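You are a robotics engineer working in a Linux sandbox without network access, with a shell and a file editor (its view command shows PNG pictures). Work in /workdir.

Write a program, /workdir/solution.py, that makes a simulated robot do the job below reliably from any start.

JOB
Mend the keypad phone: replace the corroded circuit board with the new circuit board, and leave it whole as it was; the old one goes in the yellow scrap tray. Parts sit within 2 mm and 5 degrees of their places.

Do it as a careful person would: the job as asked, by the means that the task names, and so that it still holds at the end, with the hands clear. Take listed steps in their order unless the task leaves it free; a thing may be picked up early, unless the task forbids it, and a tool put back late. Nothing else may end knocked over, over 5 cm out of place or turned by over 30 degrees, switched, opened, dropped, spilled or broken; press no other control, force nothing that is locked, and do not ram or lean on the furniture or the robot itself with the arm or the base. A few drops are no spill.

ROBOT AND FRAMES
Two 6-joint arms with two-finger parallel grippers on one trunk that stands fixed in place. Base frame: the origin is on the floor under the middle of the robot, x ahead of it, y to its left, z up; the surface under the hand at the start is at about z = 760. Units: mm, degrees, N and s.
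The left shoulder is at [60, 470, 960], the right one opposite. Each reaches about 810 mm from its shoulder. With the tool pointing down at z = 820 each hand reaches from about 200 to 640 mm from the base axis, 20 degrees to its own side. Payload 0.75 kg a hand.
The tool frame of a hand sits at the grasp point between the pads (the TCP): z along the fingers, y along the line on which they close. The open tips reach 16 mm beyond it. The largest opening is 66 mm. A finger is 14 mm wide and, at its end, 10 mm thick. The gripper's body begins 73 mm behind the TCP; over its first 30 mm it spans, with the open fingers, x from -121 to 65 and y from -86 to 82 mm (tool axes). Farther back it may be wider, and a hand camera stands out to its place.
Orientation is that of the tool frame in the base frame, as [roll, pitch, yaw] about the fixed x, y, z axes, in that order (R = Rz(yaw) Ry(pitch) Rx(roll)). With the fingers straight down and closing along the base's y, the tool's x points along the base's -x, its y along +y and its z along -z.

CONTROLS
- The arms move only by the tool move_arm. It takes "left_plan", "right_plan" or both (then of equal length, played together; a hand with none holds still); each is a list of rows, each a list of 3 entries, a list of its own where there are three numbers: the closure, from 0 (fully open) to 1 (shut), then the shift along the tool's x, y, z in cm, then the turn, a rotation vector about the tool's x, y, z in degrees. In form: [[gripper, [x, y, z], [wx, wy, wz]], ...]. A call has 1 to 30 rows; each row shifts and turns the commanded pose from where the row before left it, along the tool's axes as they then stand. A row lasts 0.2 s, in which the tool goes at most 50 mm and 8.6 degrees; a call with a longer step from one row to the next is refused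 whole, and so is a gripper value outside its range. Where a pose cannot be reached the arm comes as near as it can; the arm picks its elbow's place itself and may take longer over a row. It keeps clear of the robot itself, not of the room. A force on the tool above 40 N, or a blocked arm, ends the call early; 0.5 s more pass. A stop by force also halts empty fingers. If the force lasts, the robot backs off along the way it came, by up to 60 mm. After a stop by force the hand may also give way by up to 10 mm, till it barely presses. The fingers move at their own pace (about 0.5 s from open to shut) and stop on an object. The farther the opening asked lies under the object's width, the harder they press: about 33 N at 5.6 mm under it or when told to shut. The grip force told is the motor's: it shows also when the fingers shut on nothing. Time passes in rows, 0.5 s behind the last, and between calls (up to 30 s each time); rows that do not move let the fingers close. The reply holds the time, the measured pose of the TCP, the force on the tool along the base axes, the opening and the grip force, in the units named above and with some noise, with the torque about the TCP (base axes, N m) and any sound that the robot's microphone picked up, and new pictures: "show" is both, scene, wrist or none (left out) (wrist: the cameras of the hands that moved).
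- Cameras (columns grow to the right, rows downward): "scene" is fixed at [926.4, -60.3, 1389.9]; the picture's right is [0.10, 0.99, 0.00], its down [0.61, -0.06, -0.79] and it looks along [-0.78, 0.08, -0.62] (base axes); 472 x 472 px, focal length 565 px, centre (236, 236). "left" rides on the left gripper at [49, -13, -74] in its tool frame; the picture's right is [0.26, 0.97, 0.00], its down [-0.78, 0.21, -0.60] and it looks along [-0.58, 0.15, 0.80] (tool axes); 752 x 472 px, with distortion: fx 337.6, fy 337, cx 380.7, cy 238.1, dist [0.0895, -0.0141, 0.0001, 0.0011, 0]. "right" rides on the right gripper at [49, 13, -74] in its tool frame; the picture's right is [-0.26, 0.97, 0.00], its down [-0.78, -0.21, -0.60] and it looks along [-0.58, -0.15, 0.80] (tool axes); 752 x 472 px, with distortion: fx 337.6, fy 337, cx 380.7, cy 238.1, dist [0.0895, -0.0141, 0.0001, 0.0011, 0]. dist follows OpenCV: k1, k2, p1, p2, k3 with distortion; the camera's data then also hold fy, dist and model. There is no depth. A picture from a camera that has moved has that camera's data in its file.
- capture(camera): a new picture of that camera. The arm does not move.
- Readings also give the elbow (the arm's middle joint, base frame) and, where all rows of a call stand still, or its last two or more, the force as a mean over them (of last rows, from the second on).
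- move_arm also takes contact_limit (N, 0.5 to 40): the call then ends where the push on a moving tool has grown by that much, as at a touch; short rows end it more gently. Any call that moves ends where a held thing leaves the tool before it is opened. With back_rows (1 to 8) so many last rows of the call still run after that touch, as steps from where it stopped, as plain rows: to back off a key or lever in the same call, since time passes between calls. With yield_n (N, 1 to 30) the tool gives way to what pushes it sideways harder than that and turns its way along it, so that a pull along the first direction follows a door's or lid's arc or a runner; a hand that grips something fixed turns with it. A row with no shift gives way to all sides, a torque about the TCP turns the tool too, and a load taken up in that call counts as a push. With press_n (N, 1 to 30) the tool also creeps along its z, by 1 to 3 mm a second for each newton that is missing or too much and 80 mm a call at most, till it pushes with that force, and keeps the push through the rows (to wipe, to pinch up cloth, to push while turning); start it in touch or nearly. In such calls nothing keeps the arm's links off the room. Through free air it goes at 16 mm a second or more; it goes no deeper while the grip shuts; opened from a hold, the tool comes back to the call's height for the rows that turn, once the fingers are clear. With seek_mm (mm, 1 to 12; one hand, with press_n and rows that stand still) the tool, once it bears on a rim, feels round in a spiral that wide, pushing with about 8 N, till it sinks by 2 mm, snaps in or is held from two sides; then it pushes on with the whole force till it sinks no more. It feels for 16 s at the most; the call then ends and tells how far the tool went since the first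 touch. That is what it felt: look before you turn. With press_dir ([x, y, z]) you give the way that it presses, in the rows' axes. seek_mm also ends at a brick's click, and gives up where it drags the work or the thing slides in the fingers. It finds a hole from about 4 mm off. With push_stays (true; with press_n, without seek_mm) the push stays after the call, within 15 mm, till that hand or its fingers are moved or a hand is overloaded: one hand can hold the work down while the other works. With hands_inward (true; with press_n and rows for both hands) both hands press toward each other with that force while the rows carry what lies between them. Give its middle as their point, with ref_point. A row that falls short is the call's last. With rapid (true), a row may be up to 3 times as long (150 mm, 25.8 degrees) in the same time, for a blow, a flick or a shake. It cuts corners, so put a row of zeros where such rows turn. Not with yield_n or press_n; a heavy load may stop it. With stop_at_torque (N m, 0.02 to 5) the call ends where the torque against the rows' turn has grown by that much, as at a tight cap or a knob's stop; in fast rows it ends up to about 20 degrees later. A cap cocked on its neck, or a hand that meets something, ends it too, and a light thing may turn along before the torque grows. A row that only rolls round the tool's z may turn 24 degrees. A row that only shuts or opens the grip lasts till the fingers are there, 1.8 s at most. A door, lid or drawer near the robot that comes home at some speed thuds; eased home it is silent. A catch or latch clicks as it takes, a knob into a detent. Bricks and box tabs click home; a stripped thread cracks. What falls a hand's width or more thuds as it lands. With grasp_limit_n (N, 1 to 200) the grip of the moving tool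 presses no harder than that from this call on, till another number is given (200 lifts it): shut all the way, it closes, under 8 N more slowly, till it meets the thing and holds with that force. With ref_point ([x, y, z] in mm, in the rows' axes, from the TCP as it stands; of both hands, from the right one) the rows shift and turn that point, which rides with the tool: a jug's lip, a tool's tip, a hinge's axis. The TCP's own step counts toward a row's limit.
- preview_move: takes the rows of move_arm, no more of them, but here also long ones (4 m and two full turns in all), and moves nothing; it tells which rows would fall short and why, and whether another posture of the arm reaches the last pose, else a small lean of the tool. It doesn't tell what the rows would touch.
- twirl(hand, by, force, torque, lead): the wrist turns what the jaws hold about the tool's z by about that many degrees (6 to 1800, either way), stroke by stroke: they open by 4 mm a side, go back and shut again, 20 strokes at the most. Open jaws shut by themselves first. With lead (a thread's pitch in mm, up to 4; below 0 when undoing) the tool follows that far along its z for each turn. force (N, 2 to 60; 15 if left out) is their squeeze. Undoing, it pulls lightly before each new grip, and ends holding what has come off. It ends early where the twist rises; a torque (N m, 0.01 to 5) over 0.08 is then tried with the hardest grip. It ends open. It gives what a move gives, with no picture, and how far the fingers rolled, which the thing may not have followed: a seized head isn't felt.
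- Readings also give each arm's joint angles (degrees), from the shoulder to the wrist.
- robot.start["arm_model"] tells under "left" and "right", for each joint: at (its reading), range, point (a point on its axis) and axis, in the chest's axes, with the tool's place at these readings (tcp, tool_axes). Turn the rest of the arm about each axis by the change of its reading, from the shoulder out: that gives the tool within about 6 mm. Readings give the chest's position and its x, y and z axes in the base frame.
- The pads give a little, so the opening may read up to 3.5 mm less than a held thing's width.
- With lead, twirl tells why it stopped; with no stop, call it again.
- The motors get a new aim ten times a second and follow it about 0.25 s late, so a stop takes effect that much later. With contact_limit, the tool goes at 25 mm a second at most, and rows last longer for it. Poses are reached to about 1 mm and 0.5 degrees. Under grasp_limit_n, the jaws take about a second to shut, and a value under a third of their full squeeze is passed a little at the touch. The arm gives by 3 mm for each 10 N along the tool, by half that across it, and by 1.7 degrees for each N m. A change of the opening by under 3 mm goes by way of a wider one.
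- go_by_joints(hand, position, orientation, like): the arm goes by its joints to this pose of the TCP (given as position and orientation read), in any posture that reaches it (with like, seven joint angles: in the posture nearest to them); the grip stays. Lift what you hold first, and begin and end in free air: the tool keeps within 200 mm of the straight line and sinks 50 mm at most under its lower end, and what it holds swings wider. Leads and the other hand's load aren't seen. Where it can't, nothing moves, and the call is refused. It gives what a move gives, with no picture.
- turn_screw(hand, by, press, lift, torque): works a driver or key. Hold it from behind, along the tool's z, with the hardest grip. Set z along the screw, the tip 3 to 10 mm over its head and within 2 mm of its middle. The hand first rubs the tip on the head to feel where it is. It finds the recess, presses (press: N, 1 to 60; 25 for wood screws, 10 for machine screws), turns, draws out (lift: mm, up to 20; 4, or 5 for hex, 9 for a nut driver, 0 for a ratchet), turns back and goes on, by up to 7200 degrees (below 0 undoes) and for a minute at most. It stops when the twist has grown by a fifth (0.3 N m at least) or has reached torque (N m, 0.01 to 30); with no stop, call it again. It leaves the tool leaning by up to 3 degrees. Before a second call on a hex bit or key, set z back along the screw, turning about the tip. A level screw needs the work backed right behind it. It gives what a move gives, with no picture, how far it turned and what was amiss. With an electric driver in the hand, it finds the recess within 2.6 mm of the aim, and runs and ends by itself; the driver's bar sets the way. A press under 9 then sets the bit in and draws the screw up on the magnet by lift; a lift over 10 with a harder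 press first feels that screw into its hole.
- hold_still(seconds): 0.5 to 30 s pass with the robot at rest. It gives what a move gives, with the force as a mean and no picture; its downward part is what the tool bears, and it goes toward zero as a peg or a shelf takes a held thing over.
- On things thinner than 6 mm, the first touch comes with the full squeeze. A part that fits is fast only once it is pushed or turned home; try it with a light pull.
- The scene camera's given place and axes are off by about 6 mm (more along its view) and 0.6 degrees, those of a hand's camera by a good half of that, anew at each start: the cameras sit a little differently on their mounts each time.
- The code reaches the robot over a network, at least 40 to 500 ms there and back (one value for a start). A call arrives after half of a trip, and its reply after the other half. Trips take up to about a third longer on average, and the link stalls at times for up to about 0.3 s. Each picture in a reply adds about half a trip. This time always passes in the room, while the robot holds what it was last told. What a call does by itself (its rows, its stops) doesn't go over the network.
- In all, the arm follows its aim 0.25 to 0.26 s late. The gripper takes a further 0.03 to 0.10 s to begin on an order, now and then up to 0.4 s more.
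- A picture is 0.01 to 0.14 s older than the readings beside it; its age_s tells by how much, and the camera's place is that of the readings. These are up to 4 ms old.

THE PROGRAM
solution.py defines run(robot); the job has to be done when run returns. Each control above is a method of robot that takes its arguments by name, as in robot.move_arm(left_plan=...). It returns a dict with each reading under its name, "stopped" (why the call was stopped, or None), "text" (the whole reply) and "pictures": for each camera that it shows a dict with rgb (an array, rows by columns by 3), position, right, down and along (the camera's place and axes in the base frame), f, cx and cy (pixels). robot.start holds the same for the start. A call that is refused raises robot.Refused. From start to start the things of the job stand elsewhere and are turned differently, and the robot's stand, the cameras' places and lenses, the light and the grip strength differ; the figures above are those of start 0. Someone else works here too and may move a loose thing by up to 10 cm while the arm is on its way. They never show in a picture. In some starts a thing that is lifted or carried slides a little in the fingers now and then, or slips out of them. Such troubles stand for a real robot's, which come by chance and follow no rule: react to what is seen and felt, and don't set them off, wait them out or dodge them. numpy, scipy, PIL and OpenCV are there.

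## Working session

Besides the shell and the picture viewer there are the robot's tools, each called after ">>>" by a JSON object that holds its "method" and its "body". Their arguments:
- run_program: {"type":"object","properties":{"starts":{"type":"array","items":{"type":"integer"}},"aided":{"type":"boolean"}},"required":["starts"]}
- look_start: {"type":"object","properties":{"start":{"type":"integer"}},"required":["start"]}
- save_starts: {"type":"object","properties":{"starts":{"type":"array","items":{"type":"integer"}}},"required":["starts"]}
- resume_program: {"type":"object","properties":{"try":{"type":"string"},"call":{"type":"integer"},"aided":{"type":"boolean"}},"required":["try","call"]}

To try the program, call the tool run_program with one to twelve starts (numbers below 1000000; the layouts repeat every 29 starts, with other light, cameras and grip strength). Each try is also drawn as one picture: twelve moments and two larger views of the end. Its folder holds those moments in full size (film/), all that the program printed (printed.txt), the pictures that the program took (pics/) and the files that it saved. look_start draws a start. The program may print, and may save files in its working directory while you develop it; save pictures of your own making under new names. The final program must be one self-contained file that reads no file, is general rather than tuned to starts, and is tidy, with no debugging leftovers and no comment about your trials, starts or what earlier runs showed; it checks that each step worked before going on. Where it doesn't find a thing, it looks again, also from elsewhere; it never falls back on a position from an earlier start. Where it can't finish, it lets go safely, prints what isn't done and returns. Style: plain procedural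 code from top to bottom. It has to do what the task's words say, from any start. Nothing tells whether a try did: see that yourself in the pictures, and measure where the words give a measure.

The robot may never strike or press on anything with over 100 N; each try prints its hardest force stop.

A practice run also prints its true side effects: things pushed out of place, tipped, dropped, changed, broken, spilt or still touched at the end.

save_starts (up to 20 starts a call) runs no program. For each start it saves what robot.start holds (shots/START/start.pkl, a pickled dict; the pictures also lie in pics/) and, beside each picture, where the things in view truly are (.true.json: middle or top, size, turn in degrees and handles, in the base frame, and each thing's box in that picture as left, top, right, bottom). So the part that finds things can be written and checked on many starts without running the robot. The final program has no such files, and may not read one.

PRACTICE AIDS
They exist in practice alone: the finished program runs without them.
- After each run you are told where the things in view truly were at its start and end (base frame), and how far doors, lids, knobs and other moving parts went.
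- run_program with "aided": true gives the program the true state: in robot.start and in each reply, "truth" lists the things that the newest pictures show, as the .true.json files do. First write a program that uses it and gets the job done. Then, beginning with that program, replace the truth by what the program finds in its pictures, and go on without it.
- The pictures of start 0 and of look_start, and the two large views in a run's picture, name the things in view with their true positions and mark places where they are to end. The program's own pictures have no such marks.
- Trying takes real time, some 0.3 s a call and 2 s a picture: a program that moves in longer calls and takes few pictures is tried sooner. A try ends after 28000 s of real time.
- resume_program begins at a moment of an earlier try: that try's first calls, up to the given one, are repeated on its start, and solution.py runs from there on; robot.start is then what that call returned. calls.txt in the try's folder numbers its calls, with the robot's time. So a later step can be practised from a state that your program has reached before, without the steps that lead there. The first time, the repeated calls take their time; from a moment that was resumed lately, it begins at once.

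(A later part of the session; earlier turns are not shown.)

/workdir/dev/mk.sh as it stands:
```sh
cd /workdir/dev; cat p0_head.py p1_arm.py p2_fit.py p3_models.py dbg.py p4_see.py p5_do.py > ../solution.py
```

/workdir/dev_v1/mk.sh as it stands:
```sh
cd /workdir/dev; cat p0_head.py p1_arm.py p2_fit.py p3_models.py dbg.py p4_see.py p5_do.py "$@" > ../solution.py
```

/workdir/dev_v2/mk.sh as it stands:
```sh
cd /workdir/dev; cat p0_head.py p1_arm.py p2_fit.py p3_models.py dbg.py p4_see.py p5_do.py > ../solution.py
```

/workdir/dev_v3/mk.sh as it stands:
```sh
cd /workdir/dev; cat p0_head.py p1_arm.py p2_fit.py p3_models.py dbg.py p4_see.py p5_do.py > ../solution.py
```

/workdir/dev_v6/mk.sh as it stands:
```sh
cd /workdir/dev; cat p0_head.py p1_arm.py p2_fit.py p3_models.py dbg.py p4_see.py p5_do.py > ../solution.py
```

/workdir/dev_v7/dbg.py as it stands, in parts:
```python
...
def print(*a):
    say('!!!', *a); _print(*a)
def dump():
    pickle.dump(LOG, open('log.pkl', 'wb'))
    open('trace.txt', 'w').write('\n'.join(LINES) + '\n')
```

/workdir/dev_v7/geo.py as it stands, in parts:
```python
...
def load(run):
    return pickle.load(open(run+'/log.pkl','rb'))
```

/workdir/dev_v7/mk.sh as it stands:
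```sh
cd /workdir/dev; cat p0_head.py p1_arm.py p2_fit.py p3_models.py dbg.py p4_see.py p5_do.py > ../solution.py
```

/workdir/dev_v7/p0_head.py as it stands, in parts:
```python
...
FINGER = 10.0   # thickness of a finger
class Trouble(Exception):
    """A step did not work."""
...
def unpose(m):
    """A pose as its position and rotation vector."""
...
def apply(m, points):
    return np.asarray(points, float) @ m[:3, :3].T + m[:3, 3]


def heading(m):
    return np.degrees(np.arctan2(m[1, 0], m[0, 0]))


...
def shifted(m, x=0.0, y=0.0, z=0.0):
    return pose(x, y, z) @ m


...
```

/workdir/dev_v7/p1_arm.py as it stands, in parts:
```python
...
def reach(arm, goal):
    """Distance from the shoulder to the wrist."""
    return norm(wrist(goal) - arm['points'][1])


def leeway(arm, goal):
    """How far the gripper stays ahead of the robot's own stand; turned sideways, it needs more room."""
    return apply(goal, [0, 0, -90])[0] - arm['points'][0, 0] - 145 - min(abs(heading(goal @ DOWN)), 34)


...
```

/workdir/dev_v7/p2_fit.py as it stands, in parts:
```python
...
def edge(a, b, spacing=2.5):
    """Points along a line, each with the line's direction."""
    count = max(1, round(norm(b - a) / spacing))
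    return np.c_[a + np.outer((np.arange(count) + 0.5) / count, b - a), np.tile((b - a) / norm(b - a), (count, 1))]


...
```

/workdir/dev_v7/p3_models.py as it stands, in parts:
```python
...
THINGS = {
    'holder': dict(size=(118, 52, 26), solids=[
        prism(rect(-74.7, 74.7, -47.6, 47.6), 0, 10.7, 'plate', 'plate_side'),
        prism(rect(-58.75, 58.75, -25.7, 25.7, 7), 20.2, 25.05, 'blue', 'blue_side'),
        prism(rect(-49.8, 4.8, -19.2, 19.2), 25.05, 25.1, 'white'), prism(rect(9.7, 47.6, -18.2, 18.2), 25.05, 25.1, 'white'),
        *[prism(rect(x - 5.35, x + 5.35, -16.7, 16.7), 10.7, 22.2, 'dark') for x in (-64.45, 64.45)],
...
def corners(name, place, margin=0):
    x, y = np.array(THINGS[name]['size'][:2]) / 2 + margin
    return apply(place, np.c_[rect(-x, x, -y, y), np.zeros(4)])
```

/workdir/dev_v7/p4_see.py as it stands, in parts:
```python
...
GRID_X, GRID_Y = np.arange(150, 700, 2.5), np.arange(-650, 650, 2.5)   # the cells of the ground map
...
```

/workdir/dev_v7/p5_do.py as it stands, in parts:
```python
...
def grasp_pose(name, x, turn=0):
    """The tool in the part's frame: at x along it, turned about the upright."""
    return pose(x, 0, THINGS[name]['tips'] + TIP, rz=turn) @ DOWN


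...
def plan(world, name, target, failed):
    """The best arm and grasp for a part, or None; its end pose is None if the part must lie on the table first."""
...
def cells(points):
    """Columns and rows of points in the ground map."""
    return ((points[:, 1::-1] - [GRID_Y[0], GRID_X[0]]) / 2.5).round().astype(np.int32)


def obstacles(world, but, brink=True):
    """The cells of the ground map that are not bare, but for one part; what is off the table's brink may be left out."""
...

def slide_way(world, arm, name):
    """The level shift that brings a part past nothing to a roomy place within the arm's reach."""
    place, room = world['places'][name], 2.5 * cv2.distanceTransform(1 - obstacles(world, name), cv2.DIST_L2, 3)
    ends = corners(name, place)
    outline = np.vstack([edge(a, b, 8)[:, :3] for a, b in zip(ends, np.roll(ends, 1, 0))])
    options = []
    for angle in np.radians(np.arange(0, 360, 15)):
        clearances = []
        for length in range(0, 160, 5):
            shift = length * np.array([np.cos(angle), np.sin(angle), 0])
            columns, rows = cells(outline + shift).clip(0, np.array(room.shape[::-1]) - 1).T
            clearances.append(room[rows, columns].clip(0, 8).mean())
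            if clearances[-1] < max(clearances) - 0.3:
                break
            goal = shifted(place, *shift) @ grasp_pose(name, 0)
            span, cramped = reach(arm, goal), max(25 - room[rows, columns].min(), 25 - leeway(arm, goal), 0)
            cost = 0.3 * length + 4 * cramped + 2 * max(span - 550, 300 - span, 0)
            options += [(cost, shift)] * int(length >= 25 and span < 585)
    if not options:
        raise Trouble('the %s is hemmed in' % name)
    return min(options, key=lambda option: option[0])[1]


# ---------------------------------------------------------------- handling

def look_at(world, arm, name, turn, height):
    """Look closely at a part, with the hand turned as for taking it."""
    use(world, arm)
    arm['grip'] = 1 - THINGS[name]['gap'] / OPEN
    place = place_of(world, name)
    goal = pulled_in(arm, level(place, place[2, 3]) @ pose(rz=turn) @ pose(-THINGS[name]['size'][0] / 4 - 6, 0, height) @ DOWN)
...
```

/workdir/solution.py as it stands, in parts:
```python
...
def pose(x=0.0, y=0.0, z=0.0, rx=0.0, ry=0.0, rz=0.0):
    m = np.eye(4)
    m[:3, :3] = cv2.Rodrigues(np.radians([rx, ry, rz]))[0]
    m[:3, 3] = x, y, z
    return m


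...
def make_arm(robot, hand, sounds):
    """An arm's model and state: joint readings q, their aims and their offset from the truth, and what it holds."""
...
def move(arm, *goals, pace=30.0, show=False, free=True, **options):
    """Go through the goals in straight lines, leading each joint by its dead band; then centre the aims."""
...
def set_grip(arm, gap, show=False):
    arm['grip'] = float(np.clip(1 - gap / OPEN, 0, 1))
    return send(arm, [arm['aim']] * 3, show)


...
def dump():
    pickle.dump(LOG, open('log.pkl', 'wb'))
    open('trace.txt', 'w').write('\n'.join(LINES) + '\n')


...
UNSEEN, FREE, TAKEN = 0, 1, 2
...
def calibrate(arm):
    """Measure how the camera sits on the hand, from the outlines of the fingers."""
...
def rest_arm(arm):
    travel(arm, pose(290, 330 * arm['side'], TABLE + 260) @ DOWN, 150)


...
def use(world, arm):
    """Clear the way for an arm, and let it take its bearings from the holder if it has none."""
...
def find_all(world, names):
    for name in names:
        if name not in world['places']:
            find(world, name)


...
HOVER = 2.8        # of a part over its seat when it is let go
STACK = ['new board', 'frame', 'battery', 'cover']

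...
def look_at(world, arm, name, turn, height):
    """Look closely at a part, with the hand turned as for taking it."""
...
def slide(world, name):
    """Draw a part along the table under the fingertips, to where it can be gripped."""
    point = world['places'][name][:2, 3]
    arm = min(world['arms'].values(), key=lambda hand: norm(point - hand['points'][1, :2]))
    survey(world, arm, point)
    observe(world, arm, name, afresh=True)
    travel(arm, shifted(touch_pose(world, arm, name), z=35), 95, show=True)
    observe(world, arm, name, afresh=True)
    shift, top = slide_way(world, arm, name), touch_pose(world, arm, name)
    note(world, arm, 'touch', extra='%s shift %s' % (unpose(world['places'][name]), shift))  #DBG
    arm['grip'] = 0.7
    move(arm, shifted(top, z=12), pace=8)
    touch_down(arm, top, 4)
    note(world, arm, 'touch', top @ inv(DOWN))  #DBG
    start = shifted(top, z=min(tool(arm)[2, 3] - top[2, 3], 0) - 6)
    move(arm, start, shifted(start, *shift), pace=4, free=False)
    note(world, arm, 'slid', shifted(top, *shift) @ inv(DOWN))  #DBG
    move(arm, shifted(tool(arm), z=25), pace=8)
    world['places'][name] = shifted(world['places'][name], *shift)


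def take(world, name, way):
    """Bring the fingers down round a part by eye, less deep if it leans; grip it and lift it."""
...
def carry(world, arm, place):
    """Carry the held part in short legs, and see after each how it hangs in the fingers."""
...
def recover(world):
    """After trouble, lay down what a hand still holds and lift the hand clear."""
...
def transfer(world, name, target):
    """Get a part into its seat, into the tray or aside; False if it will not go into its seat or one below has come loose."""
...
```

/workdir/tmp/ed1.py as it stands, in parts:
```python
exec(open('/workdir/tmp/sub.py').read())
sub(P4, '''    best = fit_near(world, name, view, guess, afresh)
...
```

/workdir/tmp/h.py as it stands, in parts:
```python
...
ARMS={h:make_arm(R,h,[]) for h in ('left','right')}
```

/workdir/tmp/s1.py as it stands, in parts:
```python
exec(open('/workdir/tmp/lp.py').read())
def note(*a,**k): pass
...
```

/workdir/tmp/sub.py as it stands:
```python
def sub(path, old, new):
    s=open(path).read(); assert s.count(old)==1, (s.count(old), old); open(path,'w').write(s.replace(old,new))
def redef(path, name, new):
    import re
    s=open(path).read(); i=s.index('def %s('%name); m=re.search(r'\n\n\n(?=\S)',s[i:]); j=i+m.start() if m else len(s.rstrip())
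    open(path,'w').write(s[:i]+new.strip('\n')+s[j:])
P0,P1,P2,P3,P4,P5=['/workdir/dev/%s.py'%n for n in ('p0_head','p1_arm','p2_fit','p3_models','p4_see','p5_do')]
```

View /workdir/tmp/a.png

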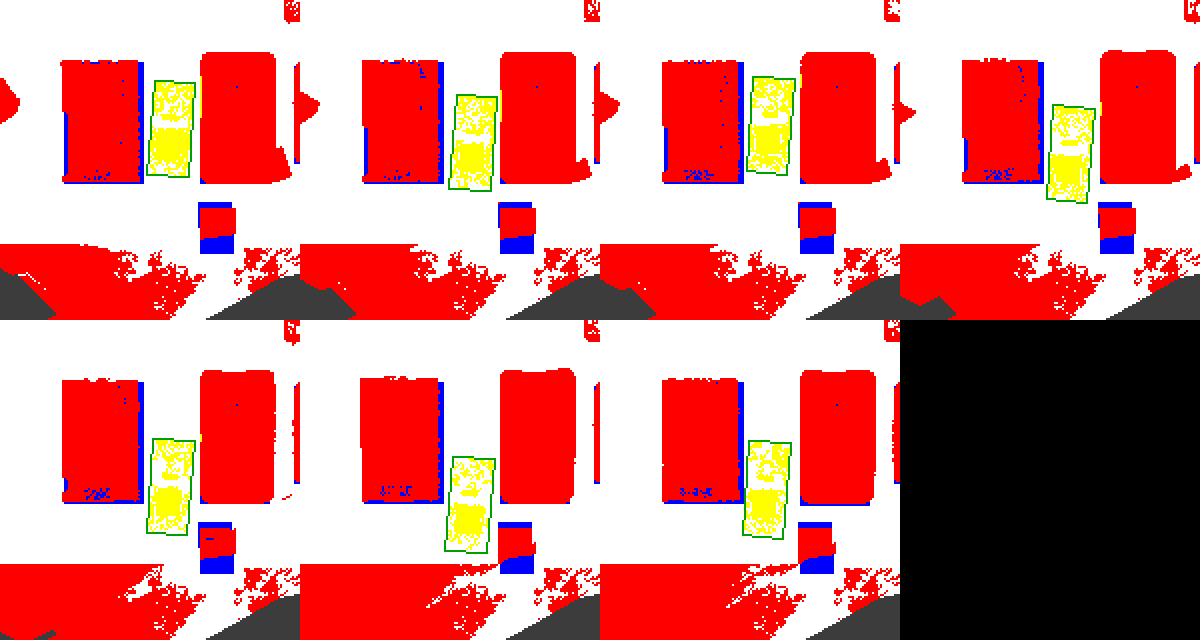

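```bash
cd /workdir; cp dev/p5_do.py tmp/p5_old.py; cat > tmp/ed.py <<'E'
exec(open('/workdir/tmp/sub.py').read())
redef(P5,'slide_way','''def slide_way(world, arm, name):
    """The level shift that brings a part past nothing to a place within reach where the fingers have room beside it."""
    place, thing = world['places'][name], THINGS[name]
    rooms = [2.5 * cv2.distanceTransform(1 - obstacles(world, name, brink), cv2.DIST_L2, 3) for brink in (True, False)]

    def room(points, on_map):
        columns, rows = cells(points).clip(0, [len(GRID_Y) - 1, len(GRID_X) - 1]).T
        return on_map[rows, columns]

    ends, half = corners(name, place), (thing['gap'] + FINGER) / 2
    outline = np.vstack([edge(a, b, 8)[:, :3] for a, b in zip(ends, np.roll(ends, 1, 0))])
    jaws = apply(place, [[x, side, 0] for x in thing['grips'] for side in (-half, half)])
    options = []
    for angle in np.radians(heading(place) + np.arange(0, 360, 5)):
        clearances = []
        for length in range(0, 160, 5):
            shift = length * np.array([np.cos(angle), np.sin(angle), 0])
            around = room(outline + shift, rooms[0])
            clearances.append(around.clip(0, 6).mean())
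            if clearances[-1] < max(clearances) - 0.3:
                break
            goal = shifted(place, *shift) @ grasp_pose(name, 0)
            span, beside = reach(arm, goal), room(jaws + shift, rooms[1]).reshape(-1, 2).min(1).max()
            cramped = 4 * max(22 - beside, 25 - leeway(arm, goal), 0) + max(20 - around.min(), 0)
            cost = 0.3 * length + cramped + 2 * max(span - 550, 300 - span, 0)
            options += [(cost, shift)] * int(length >= 25 and span < 585)
    if not options:
        raise Trouble('the %s is hemmed in' % name)
    return min(options, key=lambda option: option[0])[1]
''')
E
python tmp/ed.py
cat > tmp/s2.py <<'E'
exec(open('/workdir/tmp/lp.py').read())
def note(*a,**k): pass
new=slide_way
exec(open('/workdir/tmp/p5_old.py').read()); old=slide_way
ims=[]
for f in sorted(glob.glob('/workdir/runs/04*/log.pkl')):
  L=pickle.load(open(f,'rb'))
  T=[t for t in open(f.replace('log.pkl','trace.txt')).read().split('\n')]
  for k,l in enumerate(L):
    if l['tag']=='touch' and L[k-1]['tag']=='survey':
        i=[i for i,t in enumerate(T) if t.startswith('%3d '%k)][0]
        name=[n for n in THINGS if any(t.startswith('PLAN '+n) for t in T[:i]) ]
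        name=max(name,key=lambda n:max(j for j,t in enumerate(T[:i]) if t.startswith('PLAN '+n)))
        g=L[k-1]['ground']; w=dict(places=dict(l['places']),ground=g,seated=l['seated'],arms=ARMS,busy=ARMS[l['hand']])
        t0=time.time(); a,b=old(w,ARMS[l['hand']],name),new(w,ARMS[l['hand']],name); t0=time.time()-t0
        ob=obstacles(w,name)
        m=np.array([[60,60,60],[255,255,255],[0,0,255]],np.uint8)[g]; m[(ob>0)&(g!=2)]=(255,0,0); m[(ob==0)&(g==2)]=(255,255,255)
        p=l['places'][name]
        for s,c in ((a*0,(0,0,0)),(b,(0,200,0))): cv2.polylines(m,[cells(corners(name,shifted(p,*s)))],True,c)
        r=[]
        for s in (a,b):
            w['places'][name]=shifted(p,*s); o=plan(w,name,'seat',[]); r.append(o and round(o['short'],1))
        c0=int(np.clip(cells(p[None,:3,3])[0,0],75,445))
        ims.append(cv2.resize(m[20:180,c0-75:c0+75][::-1,::-1],(300,320),interpolation=cv2.INTER_NEAREST))
        print(f.split('/')[-2],k,name,unpose(p)[[0,1,5]].round(),a.round()[:2],b.round()[:2],r,'%.1f'%t0)
ims+= [np.zeros_like(ims[0])]*(12-len(ims))
cv2.imwrite('/workdir/tmp/a.png',np.vstack([np.hstack(ims[:4]),np.hstack(ims[4:8]),np.hstack(ims[8:12])]))
E
python tmp/s2.py
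```

```text
046_start138 107 frame [ 437. -141.   -4.] [-25.   0.] [-65.   5.] [np.float64(23.1), 0.0] 0.3
046_start138 112 frame [ 421. -143.   -4.] [25.  0.] [-45.   3.] [np.float64(22.3), np.float64(2.2)] 0.2
046_start138 117 frame [ 442. -139.   -4.] [-50.   0.] [-85.  -2.] [np.float64(22.4), np.float64(8.2)] 0.2
046_start138 122 frame [ 406. -139.   -4.] [-25.   0.] [-30.  -0.] [np.float64(9.5), 0.0] 0.2
046_start138 127 frame [ 390. -139.   -4.] [-25.   0.] [-35.   6.] [np.float64(7.9), 0.0] 0.1
046_start138 132 frame [ 368. -139.   -4.] [25.  0.] [25. -2.] [np.float64(18.8), np.float64(18.8)] 0.1
046_start138 137 frame [ 387. -134.   -4.] [-24.  -6.] [-30.  -0.] [np.float64(7.6), np.float64(3.1)] 0.2
```

View /workdir/tmp/a.png

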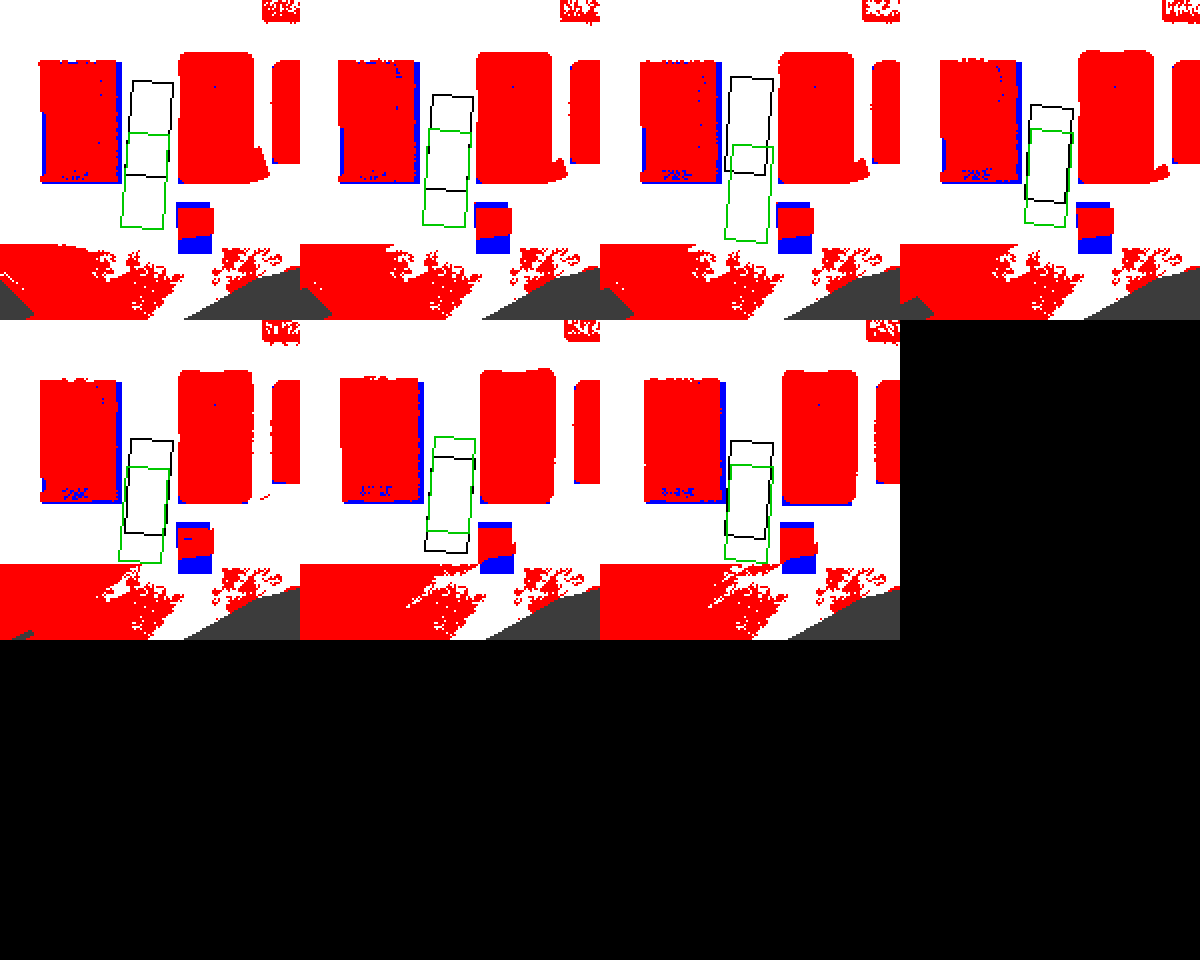

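```bash
cd /workdir; cat > tmp/ed.py <<'E'
exec(open('/workdir/tmp/sub.py').read())
sub(P5,"int(length >= 25 and span < 585)","int(length >= 15 and span < 585)")
sub(P5,"move(arm, start, shifted(start, *shift), pace=4, free=False)","move(arm, start, shifted(start, *shift * (1 + DRAG / norm(shift))), pace=4, free=False)")
sub(P5,"STACK = [","DRAG = 5.0         # by which a part that is drawn along the table trails the aim\nSTACK = [")
E
python tmp/ed.py; python tmp/s2.py; sh dev/mk.sh; python -c "import ast;ast.parse(open('/workdir/solution.py').read())"
```

```text
046_start138 107 frame [ 437. -141.   -4.] [-25.   0.] [-65.   5.] [np.float64(23.1), 0.0] 0.2
046_start138 112 frame [ 421. -143.   -4.] [25.  0.] [-45.   3.] [np.float64(22.3), np.float64(2.2)] 0.2
046_start138 117 frame [ 442. -139.   -4.] [-50.   0.] [-85.  -2.] [np.float64(22.4), np.float64(8.2)] 0.2
046_start138 122 frame [ 406. -139.   -4.] [-25.   0.] [-30.  -0.] [np.float64(9.5), 0.0] 0.2
046_start138 127 frame [ 390. -139.   -4.] [-25.   0.] [-15.   1.] [np.float64(7.9), np.float64(7.7)] 0.1
046_start138 132 frame [ 368. -139.   -4.] [25.  0.] [15. -1.] [np.float64(18.8), np.float64(9.9)] 0.1
046_start138 137 frame [ 387. -134.   -4.] [-24.  -6.] [-15.   1.] [np.float64(7.6), 0.0] 0.1
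```

>>> {"method": "run_program", "body": {"starts": [138,140,141,142,143,144,145,146,147,148,149,150]}}

```text
start 138: the program ran to its end; ended at 634 s after 186 calls; force stops 0; side effects: none; picture: runs/047_start138/film.png
truly, at the start (base frame, mm): new circuit board middle [453.0, 107.0, 771.0], turned -142.0 degrees; inner frame middle [450.0, -50.0, 792.0], turned -90.0 degrees; blue back cover middle [450.0, -50.0, 798.0], turned -90.0 degrees; yellow scrap tray top [450.0, -215.0, 764.0], turned -90.0 degrees; yellow scrap tray middle [450.0, -215.0, 771.0], turned -90.0 degrees; board rest middle [480.0, 134.0, 765.0], turned -89.0 degrees; keypad phone holder middle [450.0, -50.0, 774.0], turned -90.0 degrees; charging plug middle [523.0, -380.0, 763.0], turned -90.0 degrees; spare battery middle [665.0, -175.0, 763.0], turned -90.0 degrees; spare battery middle [665.0, -240.0, 763.0], turned -90.0 degrees; spare battery middle [665.0, -110.0, 763.0], turned -90.0 degrees; phone with a flat battery middle [650.0, -310.0, 764.0], turned 90.0 degrees; charging cable middle [491.0, -463.0, 763.0]
truly, at the end (base frame, mm): new circuit board middle [450.0, -50.0, 789.0], turned -90.0 degrees; inner frame middle [450.0, -50.0, 792.0], turned -90.0 degrees; blue back cover middle [450.0, -50.0, 798.0], turned -90.0 degrees; corroded circuit board middle [451.0, -213.0, 767.0], turned -90.0 degrees; yellow scrap tray top [450.0, -215.0, 764.0], turned -90.0 degrees; yellow scrap tray middle [450.0, -215.0, 771.0], turned -90.0 degrees; charging plug middle [523.0, -380.0, 763.0], turned -90.0 degrees; charging cable middle [491.0, -463.0, 763.0]; board rest middle [480.0, 134.0, 765.0], turned -89.0 degrees; keypad phone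 holder middle [450.0, -50.0, 774.0], turned -90.0 degrees; phone with a flat battery middle [650.0, -310.0, 764.0], turned 90.0 degrees
truly, parts that move: warming plate key slides from 0 (shut) to 2 (open) mm: -0 at the start, -0 to -0 on the way, -0 at the end
the right hand was stopped: stopped in row 20 (right hand): the held thing left the tool; the commanded pose is now the measured one
The phone is mended and the old board is in the tray.

start 140: the program ran to its end; ended at 785 s after 247 calls; force stops 0; side effects: none; picture: runs/047_start140/film.png
truly, at the start (base frame, mm): new circuit board middle [442.0, 239.0, 765.0], turned 90.0 degrees; inner frame middle [350.0, 50.0, 792.0], turned -90.0 degrees; blue back cover middle [350.0, 50.0, 798.0], turned -90.0 degrees; yellow scrap tray top [350.0, -115.0, 764.0], turned -90.0 degrees; board rest middle [432.0, 191.0, 765.0], turned -104.0 degrees; keypad phone holder middle [350.0, 50.0, 774.0], turned -90.0 degrees; yellow scrap tray middle [350.0, -115.0, 771.0], turned -90.0 degrees; charging plug middle [423.0, -280.0, 763.0], turned -90.0 degrees; spare battery middle [565.0, -10.0, 763.0], turned -90.0 degrees; phone with a flat battery middle [550.0, -210.0, 764.0], turned 90.0 degrees; spare battery middle [565.0, -140.0, 763.0], turned -90.0 degrees; spare battery middle [565.0, -75.0, 763.0], turned -90.0 degrees; charging cable middle [391.0, -363.0, 763.0]; rubber band middle [734.0, 245.0, 761.0]; finger cot box middle [690.0, 394.0, 778.0], turned -61.0 degrees
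truly, at the end (base frame, mm): inner frame middle [349.0, 52.0, 792.0], turned -92.0 degrees; blue back cover middle [349.0, 52.0, 798.0], turned -92.0 degrees; corroded circuit board middle [351.0, -112.0, 767.0], turned -90.0 degrees; yellow scrap tray top [350.0, -115.0, 764.0], turned -90.0 degrees; charging cable middle [391.0, -363.0, 763.0]; charging plug middle [423.0, -280.0, 763.0], turned -90.0 degrees; board rest middle [432.0, 191.0, 765.0], turned -104.0 degrees; yellow scrap tray middle [350.0, -115.0, 771.0], turned -90.0 degrees; bench charger middle [490.0, -510.0, 777.0], turned -90.0 degrees; keypad phone holder middle [349.0, 52.0, 774.0], turned -92.0 degrees; phone with a flat battery middle [550.0, -210.0, 764.0], turned 90.0 degrees; warming plate key middle [610.0, -440.0, 788.0], slid to -0.0 (shut 0.0, open 2.0); spare battery middle [565.0, -140.0, 763.0], turned -90.0 degrees
truly, parts that move: warming plate key slides from 0 (shut) to 2 (open) mm: -0 at the start, -0 to -0 on the way, -0 at the end; short tweezers leg turns from 0 (shut) to 3 (open) degrees: -0 at the start, -0 to -0 on the way, -0 at the end; long tweezers leg turns from 0 (shut) to 3 (open) degrees: -0 at the start, -0 to -0 on the way, -0 at the end
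the left hand was stopped: stopped in row 20 (left hand): the held thing left the tool; the commanded pose is now the measured one
the left hand was stopped: stopped in row 7 (left hand): the held thing left the tool; the commanded pose is now the measured one
the left hand was stopped: stopped in row 17 (left hand): the held thing left the tool; the commanded pose is now the measured one
the left hand was stopped: stopped in row 5 (left hand): the held thing left the tool; the commanded pose is now the measured one
The phone is mended and the old board is in the tray.

start 141: the program ran to its end; ended at 684 s after 205 calls; force stops 0; side effects: none; picture: runs/047_start141/film.png
truly, at the start (base frame, mm): new circuit board middle [385.0, 235.0, 769.0], turned 27.0 degrees; inner frame middle [400.0, 50.0, 792.0], turned -90.0 degrees; blue back cover middle [400.0, 50.0, 798.0], turned -90.0 degrees; yellow scrap tray top [400.0, -115.0, 764.0], turned -90.0 degrees; board rest middle [447.0, 185.0, 765.0], turned -119.0 degrees; keypad phone holder middle [400.0, 50.0, 774.0], turned -90.0 degrees; yellow scrap tray middle [400.0, -115.0, 771.0], turned -90.0 degrees; charging plug middle [473.0, -280.0, 763.0], turned -90.0 degrees; spare battery middle [615.0, -10.0, 763.0], turned -90.0 degrees; finger cot box middle [740.0, 394.0, 778.0], turned -61.0 degrees; charging cable middle [441.0, -363.0, 763.0]; spare battery middle [615.0, -75.0, 763.0], turned -90.0 degrees
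truly, at the end (base frame, mm): inner frame middle [400.0, 50.0, 792.0], turned -90.0 degrees; blue back cover middle [400.0, 50.0, 798.0], turned -90.0 degrees; corroded circuit board middle [400.0, -113.0, 767.0], turned -90.0 degrees; yellow scrap tray top [400.0, -115.0, 764.0], turned -90.0 degrees; charging cable middle [441.0, -363.0, 763.0]; charging plug middle [473.0, -280.0, 763.0], turned -90.0 degrees; board rest middle [447.0, 185.0, 765.0], turned -119.0 degrees; yellow scrap tray middle [400.0, -115.0, 771.0], turned -90.0 degrees; keypad phone holder middle [400.0, 50.0, 774.0], turned -90.0 degrees; bench charger middle [540.0, -510.0, 777.0], turned -90.0 degrees; phone with a flat battery middle [600.0, -210.0, 764.0], turned 90.0 degrees
the left hand was stopped: stopped in row 11 (left hand): the held thing left the tool; the commanded pose is now the measured one
the left hand was stopped: stopped in row 9 (left hand): the held thing left the tool; the commanded pose is now the measured one
The phone is mended and the old board is in the tray.

start 142: the program ran to its end; ended at 777 s after 195 calls; force stops 0; side effects: none; picture: runs/047_start142/film.png
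truly, at the start (base frame, mm): new circuit board middle [435.0, 167.0, 765.0], turned -146.0 degrees; inner frame middle [350.0, 0.0, 792.0], turned -90.0 degrees; blue back cover middle [350.0, 0.0, 798.0], turned -90.0 degrees; yellow scrap tray top [350.0, -165.0, 764.0], turned -90.0 degrees; board rest middle [350.0, 145.0, 765.0], turned -90.0 degrees; keypad phone holder middle [350.0, 0.0, 774.0], turned -90.0 degrees; yellow scrap tray middle [350.0, -165.0, 771.0], turned -90.0 degrees; charging plug middle [423.0, -330.0, 763.0], turned -90.0 degrees; spare battery middle [565.0, -60.0, 763.0], turned -90.0 degrees; spare battery middle [565.0, -125.0, 763.0], turned -90.0 degrees; spare battery middle [565.0, -190.0, 763.0], turned -90.0 degrees; phone with a flat battery middle [550.0, -260.0, 764.0], turned 90.0 degrees; charging cable middle [391.0, -413.0, 763.0]
truly, at the end (base frame, mm): inner frame middle [350.0, 0.0, 792.0], turned -90.0 degrees; blue back cover middle [350.0, 0.0, 798.0], turned -90.0 degrees; corroded circuit board middle [349.0, -165.0, 767.0], turned -89.0 degrees; yellow scrap tray top [349.0, -168.0, 764.0], turned -90.0 degrees; charging cable middle [391.0, -413.0, 763.0]; charging plug middle [423.0, -330.0, 763.0], turned -90.0 degrees; yellow scrap tray middle [349.0, -168.0, 771.0], turned -90.0 degrees; board rest middle [350.0, 145.0, 765.0], turned -90.0 degrees; phone with a flat battery middle [550.0, -260.0, 764.0], turned 90.0 degrees; spare battery middle [565.0, -190.0, 763.0], turned -90.0 degrees; keypad phone holder middle [350.0, 0.0, 774.0], turned -90.0 degrees; warming plate key middle [610.0, -490.0, 788.0], slid to -0.0 (shut 0.0, open 2.0); spare battery middle [565.0, -125.0, 763.0], turned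 -90.0 degrees
truly, parts that move: warming plate key slides from 0 (shut) to 2 (open) mm: -0 at the start, -0 to -0 on the way, -0 at the end
the left hand was stopped: stopped in row 3 (left hand): the held thing left the tool; the commanded pose is now the measured one
the left hand was stopped: stopped in row 9 (left hand): the held thing left the tool; the commanded pose is now the measured one
the left hand was stopped: stopped in row 6 (left hand): the held thing left the tool; the commanded pose is now the measured one
The phone is mended and the old board is in the tray.

start 143: the program ran to its end; ended at 537 s after 163 calls; force stops 0; side effects: none; picture: runs/047_start143/film.png
truly, at the start (base frame, mm): new circuit board middle [449.0, 185.0, 769.0], turned 140.0 degrees; inner frame middle [350.0, 0.0, 792.0], turned -90.0 degrees; blue back cover middle [350.0, 0.0, 798.0], turned -90.0 degrees; yellow scrap tray top [350.0, -165.0, 764.0], turned -90.0 degrees; yellow scrap tray middle [350.0, -165.0, 771.0], turned -90.0 degrees; charging plug middle [423.0, -330.0, 763.0], turned -90.0 degrees; keypad phone holder middle [350.0, 0.0, 774.0], turned -90.0 degrees; phone with a flat battery middle [550.0, -260.0, 764.0], turned 90.0 degrees; spare battery middle [565.0, -190.0, 763.0], turned -90.0 degrees; board rest middle [426.0, 130.0, 765.0], turned -114.0 degrees; spare battery middle [565.0, -125.0, 763.0], turned -90.0 degrees; charging cable middle [391.0, -413.0, 763.0]; spare battery middle [565.0, -60.0, 763.0], turned -90.0 degrees; screen warming plate middle [680.0, -420.0, 797.0], turned -90.0 degrees
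truly, at the end (base frame, mm): inner frame middle [350.0, 0.0, 792.0], turned -90.0 degrees; blue back cover middle [350.0, 0.0, 798.0], turned -90.0 degrees; corroded circuit board middle [352.0, -163.0, 767.0], turned -90.0 degrees; yellow scrap tray top [350.0, -165.0, 764.0], turned -90.0 degrees; charging plug middle [423.0, -330.0, 763.0], turned -90.0 degrees; charging cable middle [391.0, -413.0, 763.0]; yellow scrap tray middle [350.0, -165.0, 771.0], turned -90.0 degrees; board rest middle [426.0, 130.0, 765.0], turned -114.0 degrees; phone with a flat battery middle [550.0, -260.0, 764.0], turned 90.0 degrees; bench charger middle [490.0, -560.0, 777.0], turned -90.0 degrees; spare battery middle [565.0, -190.0, 763.0], turned -90.0 degrees; keypad phone holder middle [350.0, 0.0, 774.0], turned -90.0 degrees; spare battery middle [565.0, -125.0, 763.0], turned -90.0 degrees; warming plate key middle [610.0, -490.0, 788.0], slid to -0.0 (shut 0.0, open 2.0)
truly, parts that move: warming plate key slides from 0 (shut) to 2 (open) mm: -0 at the start, -0 to -0 on the way, -0 at the end; short tweezers leg turns from 0 (shut) to 3 (open) degrees: -0 at the start, -0 to -0 on the way, -0 at the end
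The phone is mended and the old board is in the tray.

start 144: the program ran to its end; ended at 675 s after 191 calls; force stops 0; side effects: none; picture: runs/047_start144/film.png
truly, at the start (base frame, mm): new circuit board middle [333.0, 112.0, 772.0], turned -141.0 degrees; inner frame middle [350.0, -50.0, 792.0], turned -90.0 degrees; blue back cover middle [350.0, -50.0, 798.0], turned -90.0 degrees; yellow scrap tray top [350.0, -215.0, 764.0], turned -90.0 degrees; board rest middle [291.0, 95.0, 765.0], turned -59.0 degrees; keypad phone holder middle [350.0, -50.0, 774.0], turned -90.0 degrees; yellow scrap tray middle [350.0, -215.0, 771.0], turned -90.0 degrees; charging plug middle [423.0, -380.0, 763.0], turned -90.0 degrees; spare battery middle [565.0, -175.0, 763.0], turned -90.0 degrees; spare battery middle [565.0, -240.0, 763.0], turned -90.0 degrees; spare battery middle [565.0, -110.0, 763.0], turned -90.0 degrees; phone with a flat battery middle [550.0, -310.0, 764.0], turned 90.0 degrees; charging cable middle [391.0, -463.0, 763.0]
truly, at the end (base frame, mm): new circuit board middle [350.0, -49.0, 789.0], turned -90.0 degrees; inner frame middle [350.0, -49.0, 792.0], turned -90.0 degrees; blue back cover middle [350.0, -49.0, 798.0], turned -90.0 degrees; corroded circuit board middle [352.0, -212.0, 766.0], turned -89.0 degrees; yellow scrap tray top [350.0, -213.0, 764.0], turned -89.0 degrees; yellow scrap tray middle [350.0, -213.0, 771.0], turned -89.0 degrees; charging plug middle [423.0, -380.0, 763.0], turned -90.0 degrees; charging cable middle [391.0, -463.0, 763.0]; board rest middle [291.0, 95.0, 765.0], turned -59.0 degrees; phone with a flat battery middle [550.0, -310.0, 764.0], turned 90.0 degrees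; keypad phone holder middle [350.0, -49.0, 774.0], turned -90.0 degrees; spare battery middle [565.0, -240.0, 763.0], turned -90.0 degrees; spare battery middle [565.0, -175.0, 763.0], turned -90.0 degrees; bench charger middle [490.0, -610.0, 777.0], turned -90.0 degrees; spare battery middle [565.0, -110.0, 763.0], turned -90.0 degrees; warming plate key middle [610.0, -540.0, 788.0], slid to -0.0 (shut 0.0, open 2.0)
truly, parts that move: warming plate key slides from 0 (shut) to 2 (open) mm: -0 at the start, -0 to -0 on the way, -0 at the end
The phone is mended and the old board is in the tray.

start 145: the program ran to its end; ended at 594 s after 171 calls; force stops 0; side effects: none; picture: runs/047_start145/film.png
truly, at the start (base frame, mm): new circuit board middle [463.0, 187.0, 765.0], turned 151.0 degrees; inner frame middle [350.0, -50.0, 792.0], turned -90.0 degrees; blue back cover middle [350.0, -50.0, 798.0], turned -90.0 degrees; yellow scrap tray top [350.0, -215.0, 764.0], turned -90.0 degrees; board rest middle [431.0, 101.0, 765.0], turned -63.0 degrees; keypad phone holder middle [350.0, -50.0, 774.0], turned -90.0 degrees; yellow scrap tray middle [350.0, -215.0, 771.0], turned -90.0 degrees; spare battery middle [565.0, -110.0, 763.0], turned -90.0 degrees; charging plug middle [423.0, -380.0, 763.0], turned -90.0 degrees; spare battery middle [565.0, -175.0, 763.0], turned -90.0 degrees; spare battery middle [565.0, -240.0, 763.0], turned -90.0 degrees; phone with a flat battery middle [550.0, -310.0, 764.0], turned 90.0 degrees; charging cable middle [391.0, -463.0, 763.0]
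truly, at the end (base frame, mm): new circuit board middle [350.0, -50.0, 789.0], turned -90.0 degrees; inner frame middle [350.0, -50.0, 792.0], turned -90.0 degrees; blue back cover middle [350.0, -50.0, 798.0], turned -90.0 degrees; corroded circuit board middle [351.0, -215.0, 767.0], turned -90.0 degrees; yellow scrap tray top [350.0, -215.0, 764.0], turned -90.0 degrees; yellow scrap tray middle [350.0, -215.0, 771.0], turned -90.0 degrees; charging plug middle [423.0, -380.0, 763.0], turned -90.0 degrees; charging cable middle [391.0, -463.0, 763.0]; phone with a flat battery middle [550.0, -310.0, 764.0], turned 90.0 degrees; board rest middle [431.0, 101.0, 765.0], turned -63.0 degrees; keypad phone holder middle [350.0, -50.0, 774.0], turned -90.0 degrees; spare battery middle [565.0, -240.0, 763.0], turned -90.0 degrees; spare battery middle [565.0, -175.0, 763.0], turned -90.0 degrees; bench charger middle [490.0, -610.0, 777.0], turned -90.0 degrees; spare battery middle [565.0, -110.0, 763.0], turned -90.0 degrees
truly, parts that move: warming plate key slides from 0 (shut) to 2 (open) mm: -0 at the start, -0 to -0 on the way, -0 at the end
The phone is mended and the old board is in the tray.

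start 146: the program ran to its end; ended at 598 s after 181 calls; force stops 0; side effects: none; picture: runs/047_start146/film.png
truly, at the start (base frame, mm): new circuit board middle [396.0, 181.0, 769.0], turned -37.0 degrees; inner frame middle [350.0, 50.0, 792.0], turned -90.0 degrees; blue back cover middle [350.0, 50.0, 798.0], turned -90.0 degrees; yellow scrap tray top [350.0, -115.0, 764.0], turned -90.0 degrees; board rest middle [327.0, 171.0, 765.0], turned -79.0 degrees; yellow scrap tray middle [350.0, -115.0, 771.0], turned -90.0 degrees; keypad phone holder middle [350.0, 50.0, 774.0], turned -90.0 degrees; charging plug middle [423.0, -280.0, 763.0], turned -90.0 degrees; charging cable middle [391.0, -363.0, 763.0]; spare battery middle [565.0, -75.0, 763.0], turned -90.0 degrees; spare battery middle [565.0, -140.0, 763.0], turned -90.0 degrees; phone with a flat battery middle [550.0, -210.0, 764.0], turned 90.0 degrees; spare battery middle [565.0, -10.0, 763.0], turned -90.0 degrees
truly, at the end (base frame, mm): inner frame middle [350.0, 49.0, 792.0], turned -90.0 degrees; blue back cover middle [350.0, 49.0, 798.0], turned -90.0 degrees; corroded circuit board middle [349.0, -114.0, 767.0], turned -90.0 degrees; yellow scrap tray top [350.0, -115.0, 764.0], turned -90.0 degrees; charging cable middle [391.0, -363.0, 763.0]; charging plug middle [423.0, -280.0, 763.0], turned -90.0 degrees; board rest middle [327.0, 171.0, 765.0], turned -79.0 degrees; yellow scrap tray middle [350.0, -115.0, 771.0], turned -90.0 degrees; bench charger middle [490.0, -510.0, 777.0], turned -90.0 degrees; keypad phone holder middle [350.0, 49.0, 774.0], turned -90.0 degrees; phone with a flat battery middle [550.0, -210.0, 764.0], turned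 90.0 degrees; warming plate key middle [610.0, -440.0, 788.0], slid to -0.0 (shut 0.0, open 2.0); spare battery middle [565.0, -140.0, 763.0], turned -90.0 degrees
truly, parts that move: warming plate key slides from 0 (shut) to 2 (open) mm: -0 at the start, -0 to -0 on the way, -0 at the end
The phone is mended and the old board is in the tray.

start 147: the program ran to its end; ended at 622 s after 166 calls; force stops 0; side effects: none; picture: runs/047_start147/film.png
truly, at the start (base frame, mm): new circuit board middle [318.0, 139.0, 763.0], turned -88.0 degrees; inner frame middle [350.0, 50.0, 792.0], turned -90.0 degrees; blue back cover middle [350.0, 50.0, 798.0], turned -90.0 degrees; yellow scrap tray top [350.0, -115.0, 764.0], turned -90.0 degrees; board rest middle [350.0, 195.0, 765.0], turned -90.0 degrees; keypad phone holder middle [350.0, 50.0, 774.0], turned -90.0 degrees; yellow scrap tray middle [350.0, -115.0, 771.0], turned -90.0 degrees; charging plug middle [423.0, -280.0, 763.0], turned -90.0 degrees; spare battery middle [565.0, -10.0, 763.0], turned -90.0 degrees; spare battery middle [565.0, -75.0, 763.0], turned -90.0 degrees; spare battery middle [565.0, -140.0, 763.0], turned -90.0 degrees; phone with a flat battery middle [550.0, -210.0, 764.0], turned 90.0 degrees; charging cable middle [391.0, -363.0, 763.0]
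truly, at the end (base frame, mm): inner frame middle [350.0, 49.0, 792.0], turned -90.0 degrees; blue back cover middle [350.0, 49.0, 798.0], turned -90.0 degrees; corroded circuit board middle [352.0, -115.0, 767.0], turned -90.0 degrees; yellow scrap tray top [350.0, -115.0, 764.0], turned -90.0 degrees; charging cable middle [391.0, -363.0, 763.0]; charging plug middle [423.0, -280.0, 763.0], turned -90.0 degrees; board rest middle [348.0, 196.0, 765.0], turned -89.0 degrees; yellow scrap tray middle [350.0, -115.0, 771.0], turned -90.0 degrees; bench charger middle [490.0, -510.0, 777.0], turned -90.0 degrees; phone with a flat battery middle [550.0, -210.0, 764.0], turned 90.0 degrees; keypad phone holder middle [350.0, 49.0, 774.0], turned -90.0 degrees; warming plate key middle [610.0, -440.0, 788.0], slid to -0.0 (shut 0.0, open 2.0); spare battery middle [565.0, -140.0, 763.0], turned -90.0 degrees; screen warming plate middle [680.0, -370.0, 797.0], turned -90.0 degrees; spare battery middle [565.0, -75.0, 763.0], turned -90.0 degrees
truly, parts that move: warming plate key slides from 0 (shut) to 2 (open) mm: -0 at the start, -0 to -0 on the way, -0 at the end
the left hand was stopped: stopped in row 20 (left hand): the held thing left the tool; the commanded pose is now the measured one
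The phone is mended and the old board is in the tray.

start 148: the program ran to its end; ended at 792 s after 205 calls; force stops 0; side effects: none; picture: runs/047_start148/film.png
truly, at the start (base frame, mm): new circuit board middle [366.0, 192.0, 772.0], turned 136.0 degrees; inner frame middle [350.0, 50.0, 792.0], turned -90.0 degrees; blue back cover middle [350.0, 50.0, 798.0], turned -90.0 degrees; yellow scrap tray top [350.0, -115.0, 764.0], turned -90.0 degrees; yellow scrap tray middle [350.0, -115.0, 771.0], turned -90.0 degrees; board rest middle [409.0, 217.0, 765.0], turned -91.0 degrees; keypad phone holder middle [350.0, 50.0, 774.0], turned -90.0 degrees; spare battery middle [565.0, -75.0, 763.0], turned -90.0 degrees; spare battery middle [565.0, -140.0, 763.0], turned -90.0 degrees; spare battery middle [565.0, -10.0, 763.0], turned -90.0 degrees; phone with a flat battery middle [550.0, -210.0, 764.0], turned 90.0 degrees; finger cot box middle [690.0, 394.0, 778.0], turned -61.0 degrees; rubber band middle [734.0, 245.0, 761.0]; charging cable middle [391.0, -363.0, 763.0]; spare parts box middle [690.0, 508.0, 793.0], turned -90.0 degrees; wrapped spare parts middle [693.0, 510.0, 779.0], turned -88.0 degrees
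truly, at the end (base frame, mm): inner frame middle [350.0, 48.0, 792.0], turned -90.0 degrees; blue back cover middle [350.0, 48.0, 798.0], turned -90.0 degrees; corroded circuit board middle [347.0, -116.0, 767.0], turned -90.0 degrees; yellow scrap tray top [350.0, -115.0, 764.0], turned -90.0 degrees; charging cable middle [391.0, -363.0, 763.0]; charging plug middle [423.0, -280.0, 763.0], turned -90.0 degrees; board rest middle [408.0, 217.0, 765.0], turned -91.0 degrees; yellow scrap tray middle [350.0, -115.0, 771.0], turned -90.0 degrees; bench charger middle [490.0, -510.0, 777.0], turned -90.0 degrees; phone with a flat battery middle [550.0, -210.0, 764.0], turned 90.0 degrees; keypad phone holder middle [350.0, 48.0, 774.0], turned -90.0 degrees; warming plate key middle [610.0, -440.0, 788.0], slid to -0.0 (shut 0.0, open 2.0); spare battery middle [565.0, -140.0, 763.0], turned -90.0 degrees
truly, parts that move: warming plate key slides from 0 (shut) to 2 (open) mm: -0 at the start, -0 to -0 on the way, -0 at the end; long tweezers leg turns from 0 (shut) to 3 (open) degrees: -0 at the start, -0 to -0 on the way, -0 at the end; short tweezers leg turns from 0 (shut) to 3 (open) degrees: -0 at the start, -0 to -0 on the way, -0 at the end
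the left hand was stopped: stopped in row 9 (left hand): the held thing left the tool; the commanded pose is now the measured one
the left hand was stopped: stopped in row 16 (left hand): the held thing left the tool; the commanded pose is now the measured one
the left hand was stopped: stopped in row 12 (left hand): the held thing left the tool; the commanded pose is now the measured one
The phone is mended and the old board is in the tray.

start 149: the program ran to its end; ended at 603 s after 157 calls; force stops 0; side effects: none; picture: runs/047_start149/film.png
truly, at the start (base frame, mm): new circuit board middle [444.0, 224.0, 769.0], turned -42.0 degrees; inner frame middle [350.0, 50.0, 792.0], turned -90.0 degrees; blue back cover middle [350.0, 50.0, 798.0], turned -90.0 degrees; yellow scrap tray top [350.0, -115.0, 764.0], turned -90.0 degrees; yellow scrap tray middle [350.0, -115.0, 771.0], turned -90.0 degrees; keypad phone holder middle [350.0, 50.0, 774.0], turned -90.0 degrees; board rest middle [443.0, 170.0, 765.0], turned -110.0 degrees; spare battery middle [565.0, -75.0, 763.0], turned -90.0 degrees; spare battery middle [565.0, -10.0, 763.0], turned -90.0 degrees; spare battery middle [565.0, -140.0, 763.0], turned -90.0 degrees; charging plug middle [423.0, -280.0, 763.0], turned -90.0 degrees; phone with a flat battery middle [550.0, -210.0, 764.0], turned 90.0 degrees; charging cable middle [391.0, -363.0, 763.0]; finger cot box middle [690.0, 394.0, 778.0], turned -61.0 degrees; rubber band middle [734.0, 245.0, 761.0]
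truly, at the end (base frame, mm): inner frame middle [350.0, 49.0, 792.0], turned -90.0 degrees; blue back cover middle [350.0, 49.0, 798.0], turned -90.0 degrees; corroded circuit board middle [352.0, -114.0, 767.0], turned -90.0 degrees; yellow scrap tray top [350.0, -115.0, 764.0], turned -90.0 degrees; charging cable middle [391.0, -363.0, 763.0]; charging plug middle [423.0, -280.0, 763.0], turned -90.0 degrees; yellow scrap tray middle [350.0, -115.0, 771.0], turned -90.0 degrees; board rest middle [443.0, 170.0, 765.0], turned -110.0 degrees; bench charger middle [490.0, -510.0, 777.0], turned -90.0 degrees; phone with a flat battery middle [550.0, -210.0, 764.0], turned 90.0 degrees; keypad phone holder middle [350.0, 49.0, 774.0], turned -90.0 degrees; warming plate key middle [610.0, -440.0, 788.0], slid to -0.0 (shut 0.0, open 2.0); spare battery middle [565.0, -140.0, 763.0], turned -90.0 degrees; screen warming plate middle [680.0, -370.0, 797.0], turned -90.0 degrees
truly, parts that move: warming plate key slides from 0 (shut) to 2 (open) mm: -0 at the start, -0 to -0 on the way, -0 at the end; short tweezers leg turns from 0 (shut) to 3 (open) degrees: -0 at the start, -0 to -0 on the way, -0 at the end
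The phone is mended and the old board is in the tray.

start 150: the program ran to its end; ended at 657 s after 187 calls; force stops 0; side effects: none; picture: runs/047_start150/film.png
truly, at the start (base frame, mm): new circuit board middle [472.0, 174.0, 768.0], turned 139.0 degrees; inner frame middle [450.0, -50.0, 792.0], turned -90.0 degrees; blue back cover middle [450.0, -50.0, 798.0], turned -90.0 degrees; yellow scrap tray top [450.0, -215.0, 764.0], turned -90.0 degrees; board rest middle [425.0, 102.0, 765.0], turned -73.0 degrees; keypad phone holder middle [450.0, -50.0, 774.0], turned -90.0 degrees; yellow scrap tray middle [450.0, -215.0, 771.0], turned -90.0 degrees
truly, at the end (base frame, mm): new circuit board middle [450.0, -50.0, 789.0], turned -89.0 degrees; inner frame middle [450.0, -50.0, 792.0], turned -90.0 degrees; blue back cover middle [450.0, -50.0, 798.0], turned -89.0 degrees; corroded circuit board middle [449.0, -217.0, 767.0], turned -88.0 degrees; yellow scrap tray top [450.0, -215.0, 764.0], turned -90.0 degrees; yellow scrap tray middle [450.0, -215.0, 771.0], turned -90.0 degrees; charging plug middle [523.0, -380.0, 763.0], turned -90.0 degrees; charging cable middle [491.0, -463.0, 763.0]; board rest middle [425.0, 102.0, 765.0], turned -73.0 degrees; keypad phone holder middle [450.0, -50.0, 774.0], turned -89.0 degrees; phone with a flat battery middle [650.0, -310.0, 764.0], turned 90.0 degrees
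truly, parts that move: warming plate key slides from 0 (shut) to 2 (open) mm: -0 at the start, -0 to -0 on the way, -0 at the end
the right hand was stopped: stopped in row 5 (right hand): the held thing left the tool; the commanded pose is now the measured one
The phone is mended and the old board is in the tray.
```

```bash
cd /workdir; sh dev/mk.sh; cat > tmp/scen_slide.py <<'E'


def run(robot):
    sounds = []
    arms = {hand: make_arm(robot, hand, sounds) for hand in ('left', 'right')}
    world = dict(robot=robot, arms=arms, sounds=sounds, busy=None, places={}, lost={}, missed=[],
                 seated=['old board', 'frame', 'battery', 'cover'], ground=np.full((len(GRID_X), len(GRID_Y)), UNSEEN))
    rng = np.random.default_rng(int(abs(robot.start['left_position'][0]) * 10))
    try:
        for arm in arms.values():
            rest_arm(arm)
            calibrate(arm)
        find_all(world, ['holder', 'tray'])
        use(world, arms['right'] if world['places']['holder'][1, 3] < 30 else arms['left'])
        for _ in range(3):
            try:
                way = plan(world, 'cover', 'aside', [])
                look_at(world, way['arm'], 'cover', way['turn'], 85)
                take(world, 'cover', way)
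                break
            except Trouble as t:
                print(t); recover(world)
        arm = way['arm']
        gap = world['places']['holder'] @ pose(rng.uniform(-25, 20), -85 + rng.uniform(-4, 4), 21, rz=rng.uniform(-5, 5))
        carry(world, arm, gap)
        set_grip(arm, 60)
        recover(world)
        print('ok' if transfer(world, 'cover', 'seat') else 'not seated')
    except Trouble as trouble:
        print(trouble)
        recover(world)
    except Exception:
        import traceback; print(traceback.format_exc()[-600:])
    for arm in arms.values():
        rest_arm(arm)
    dump()
E
cat tmp/scen_slide.py >> solution.py
```

```text
(no output)
```

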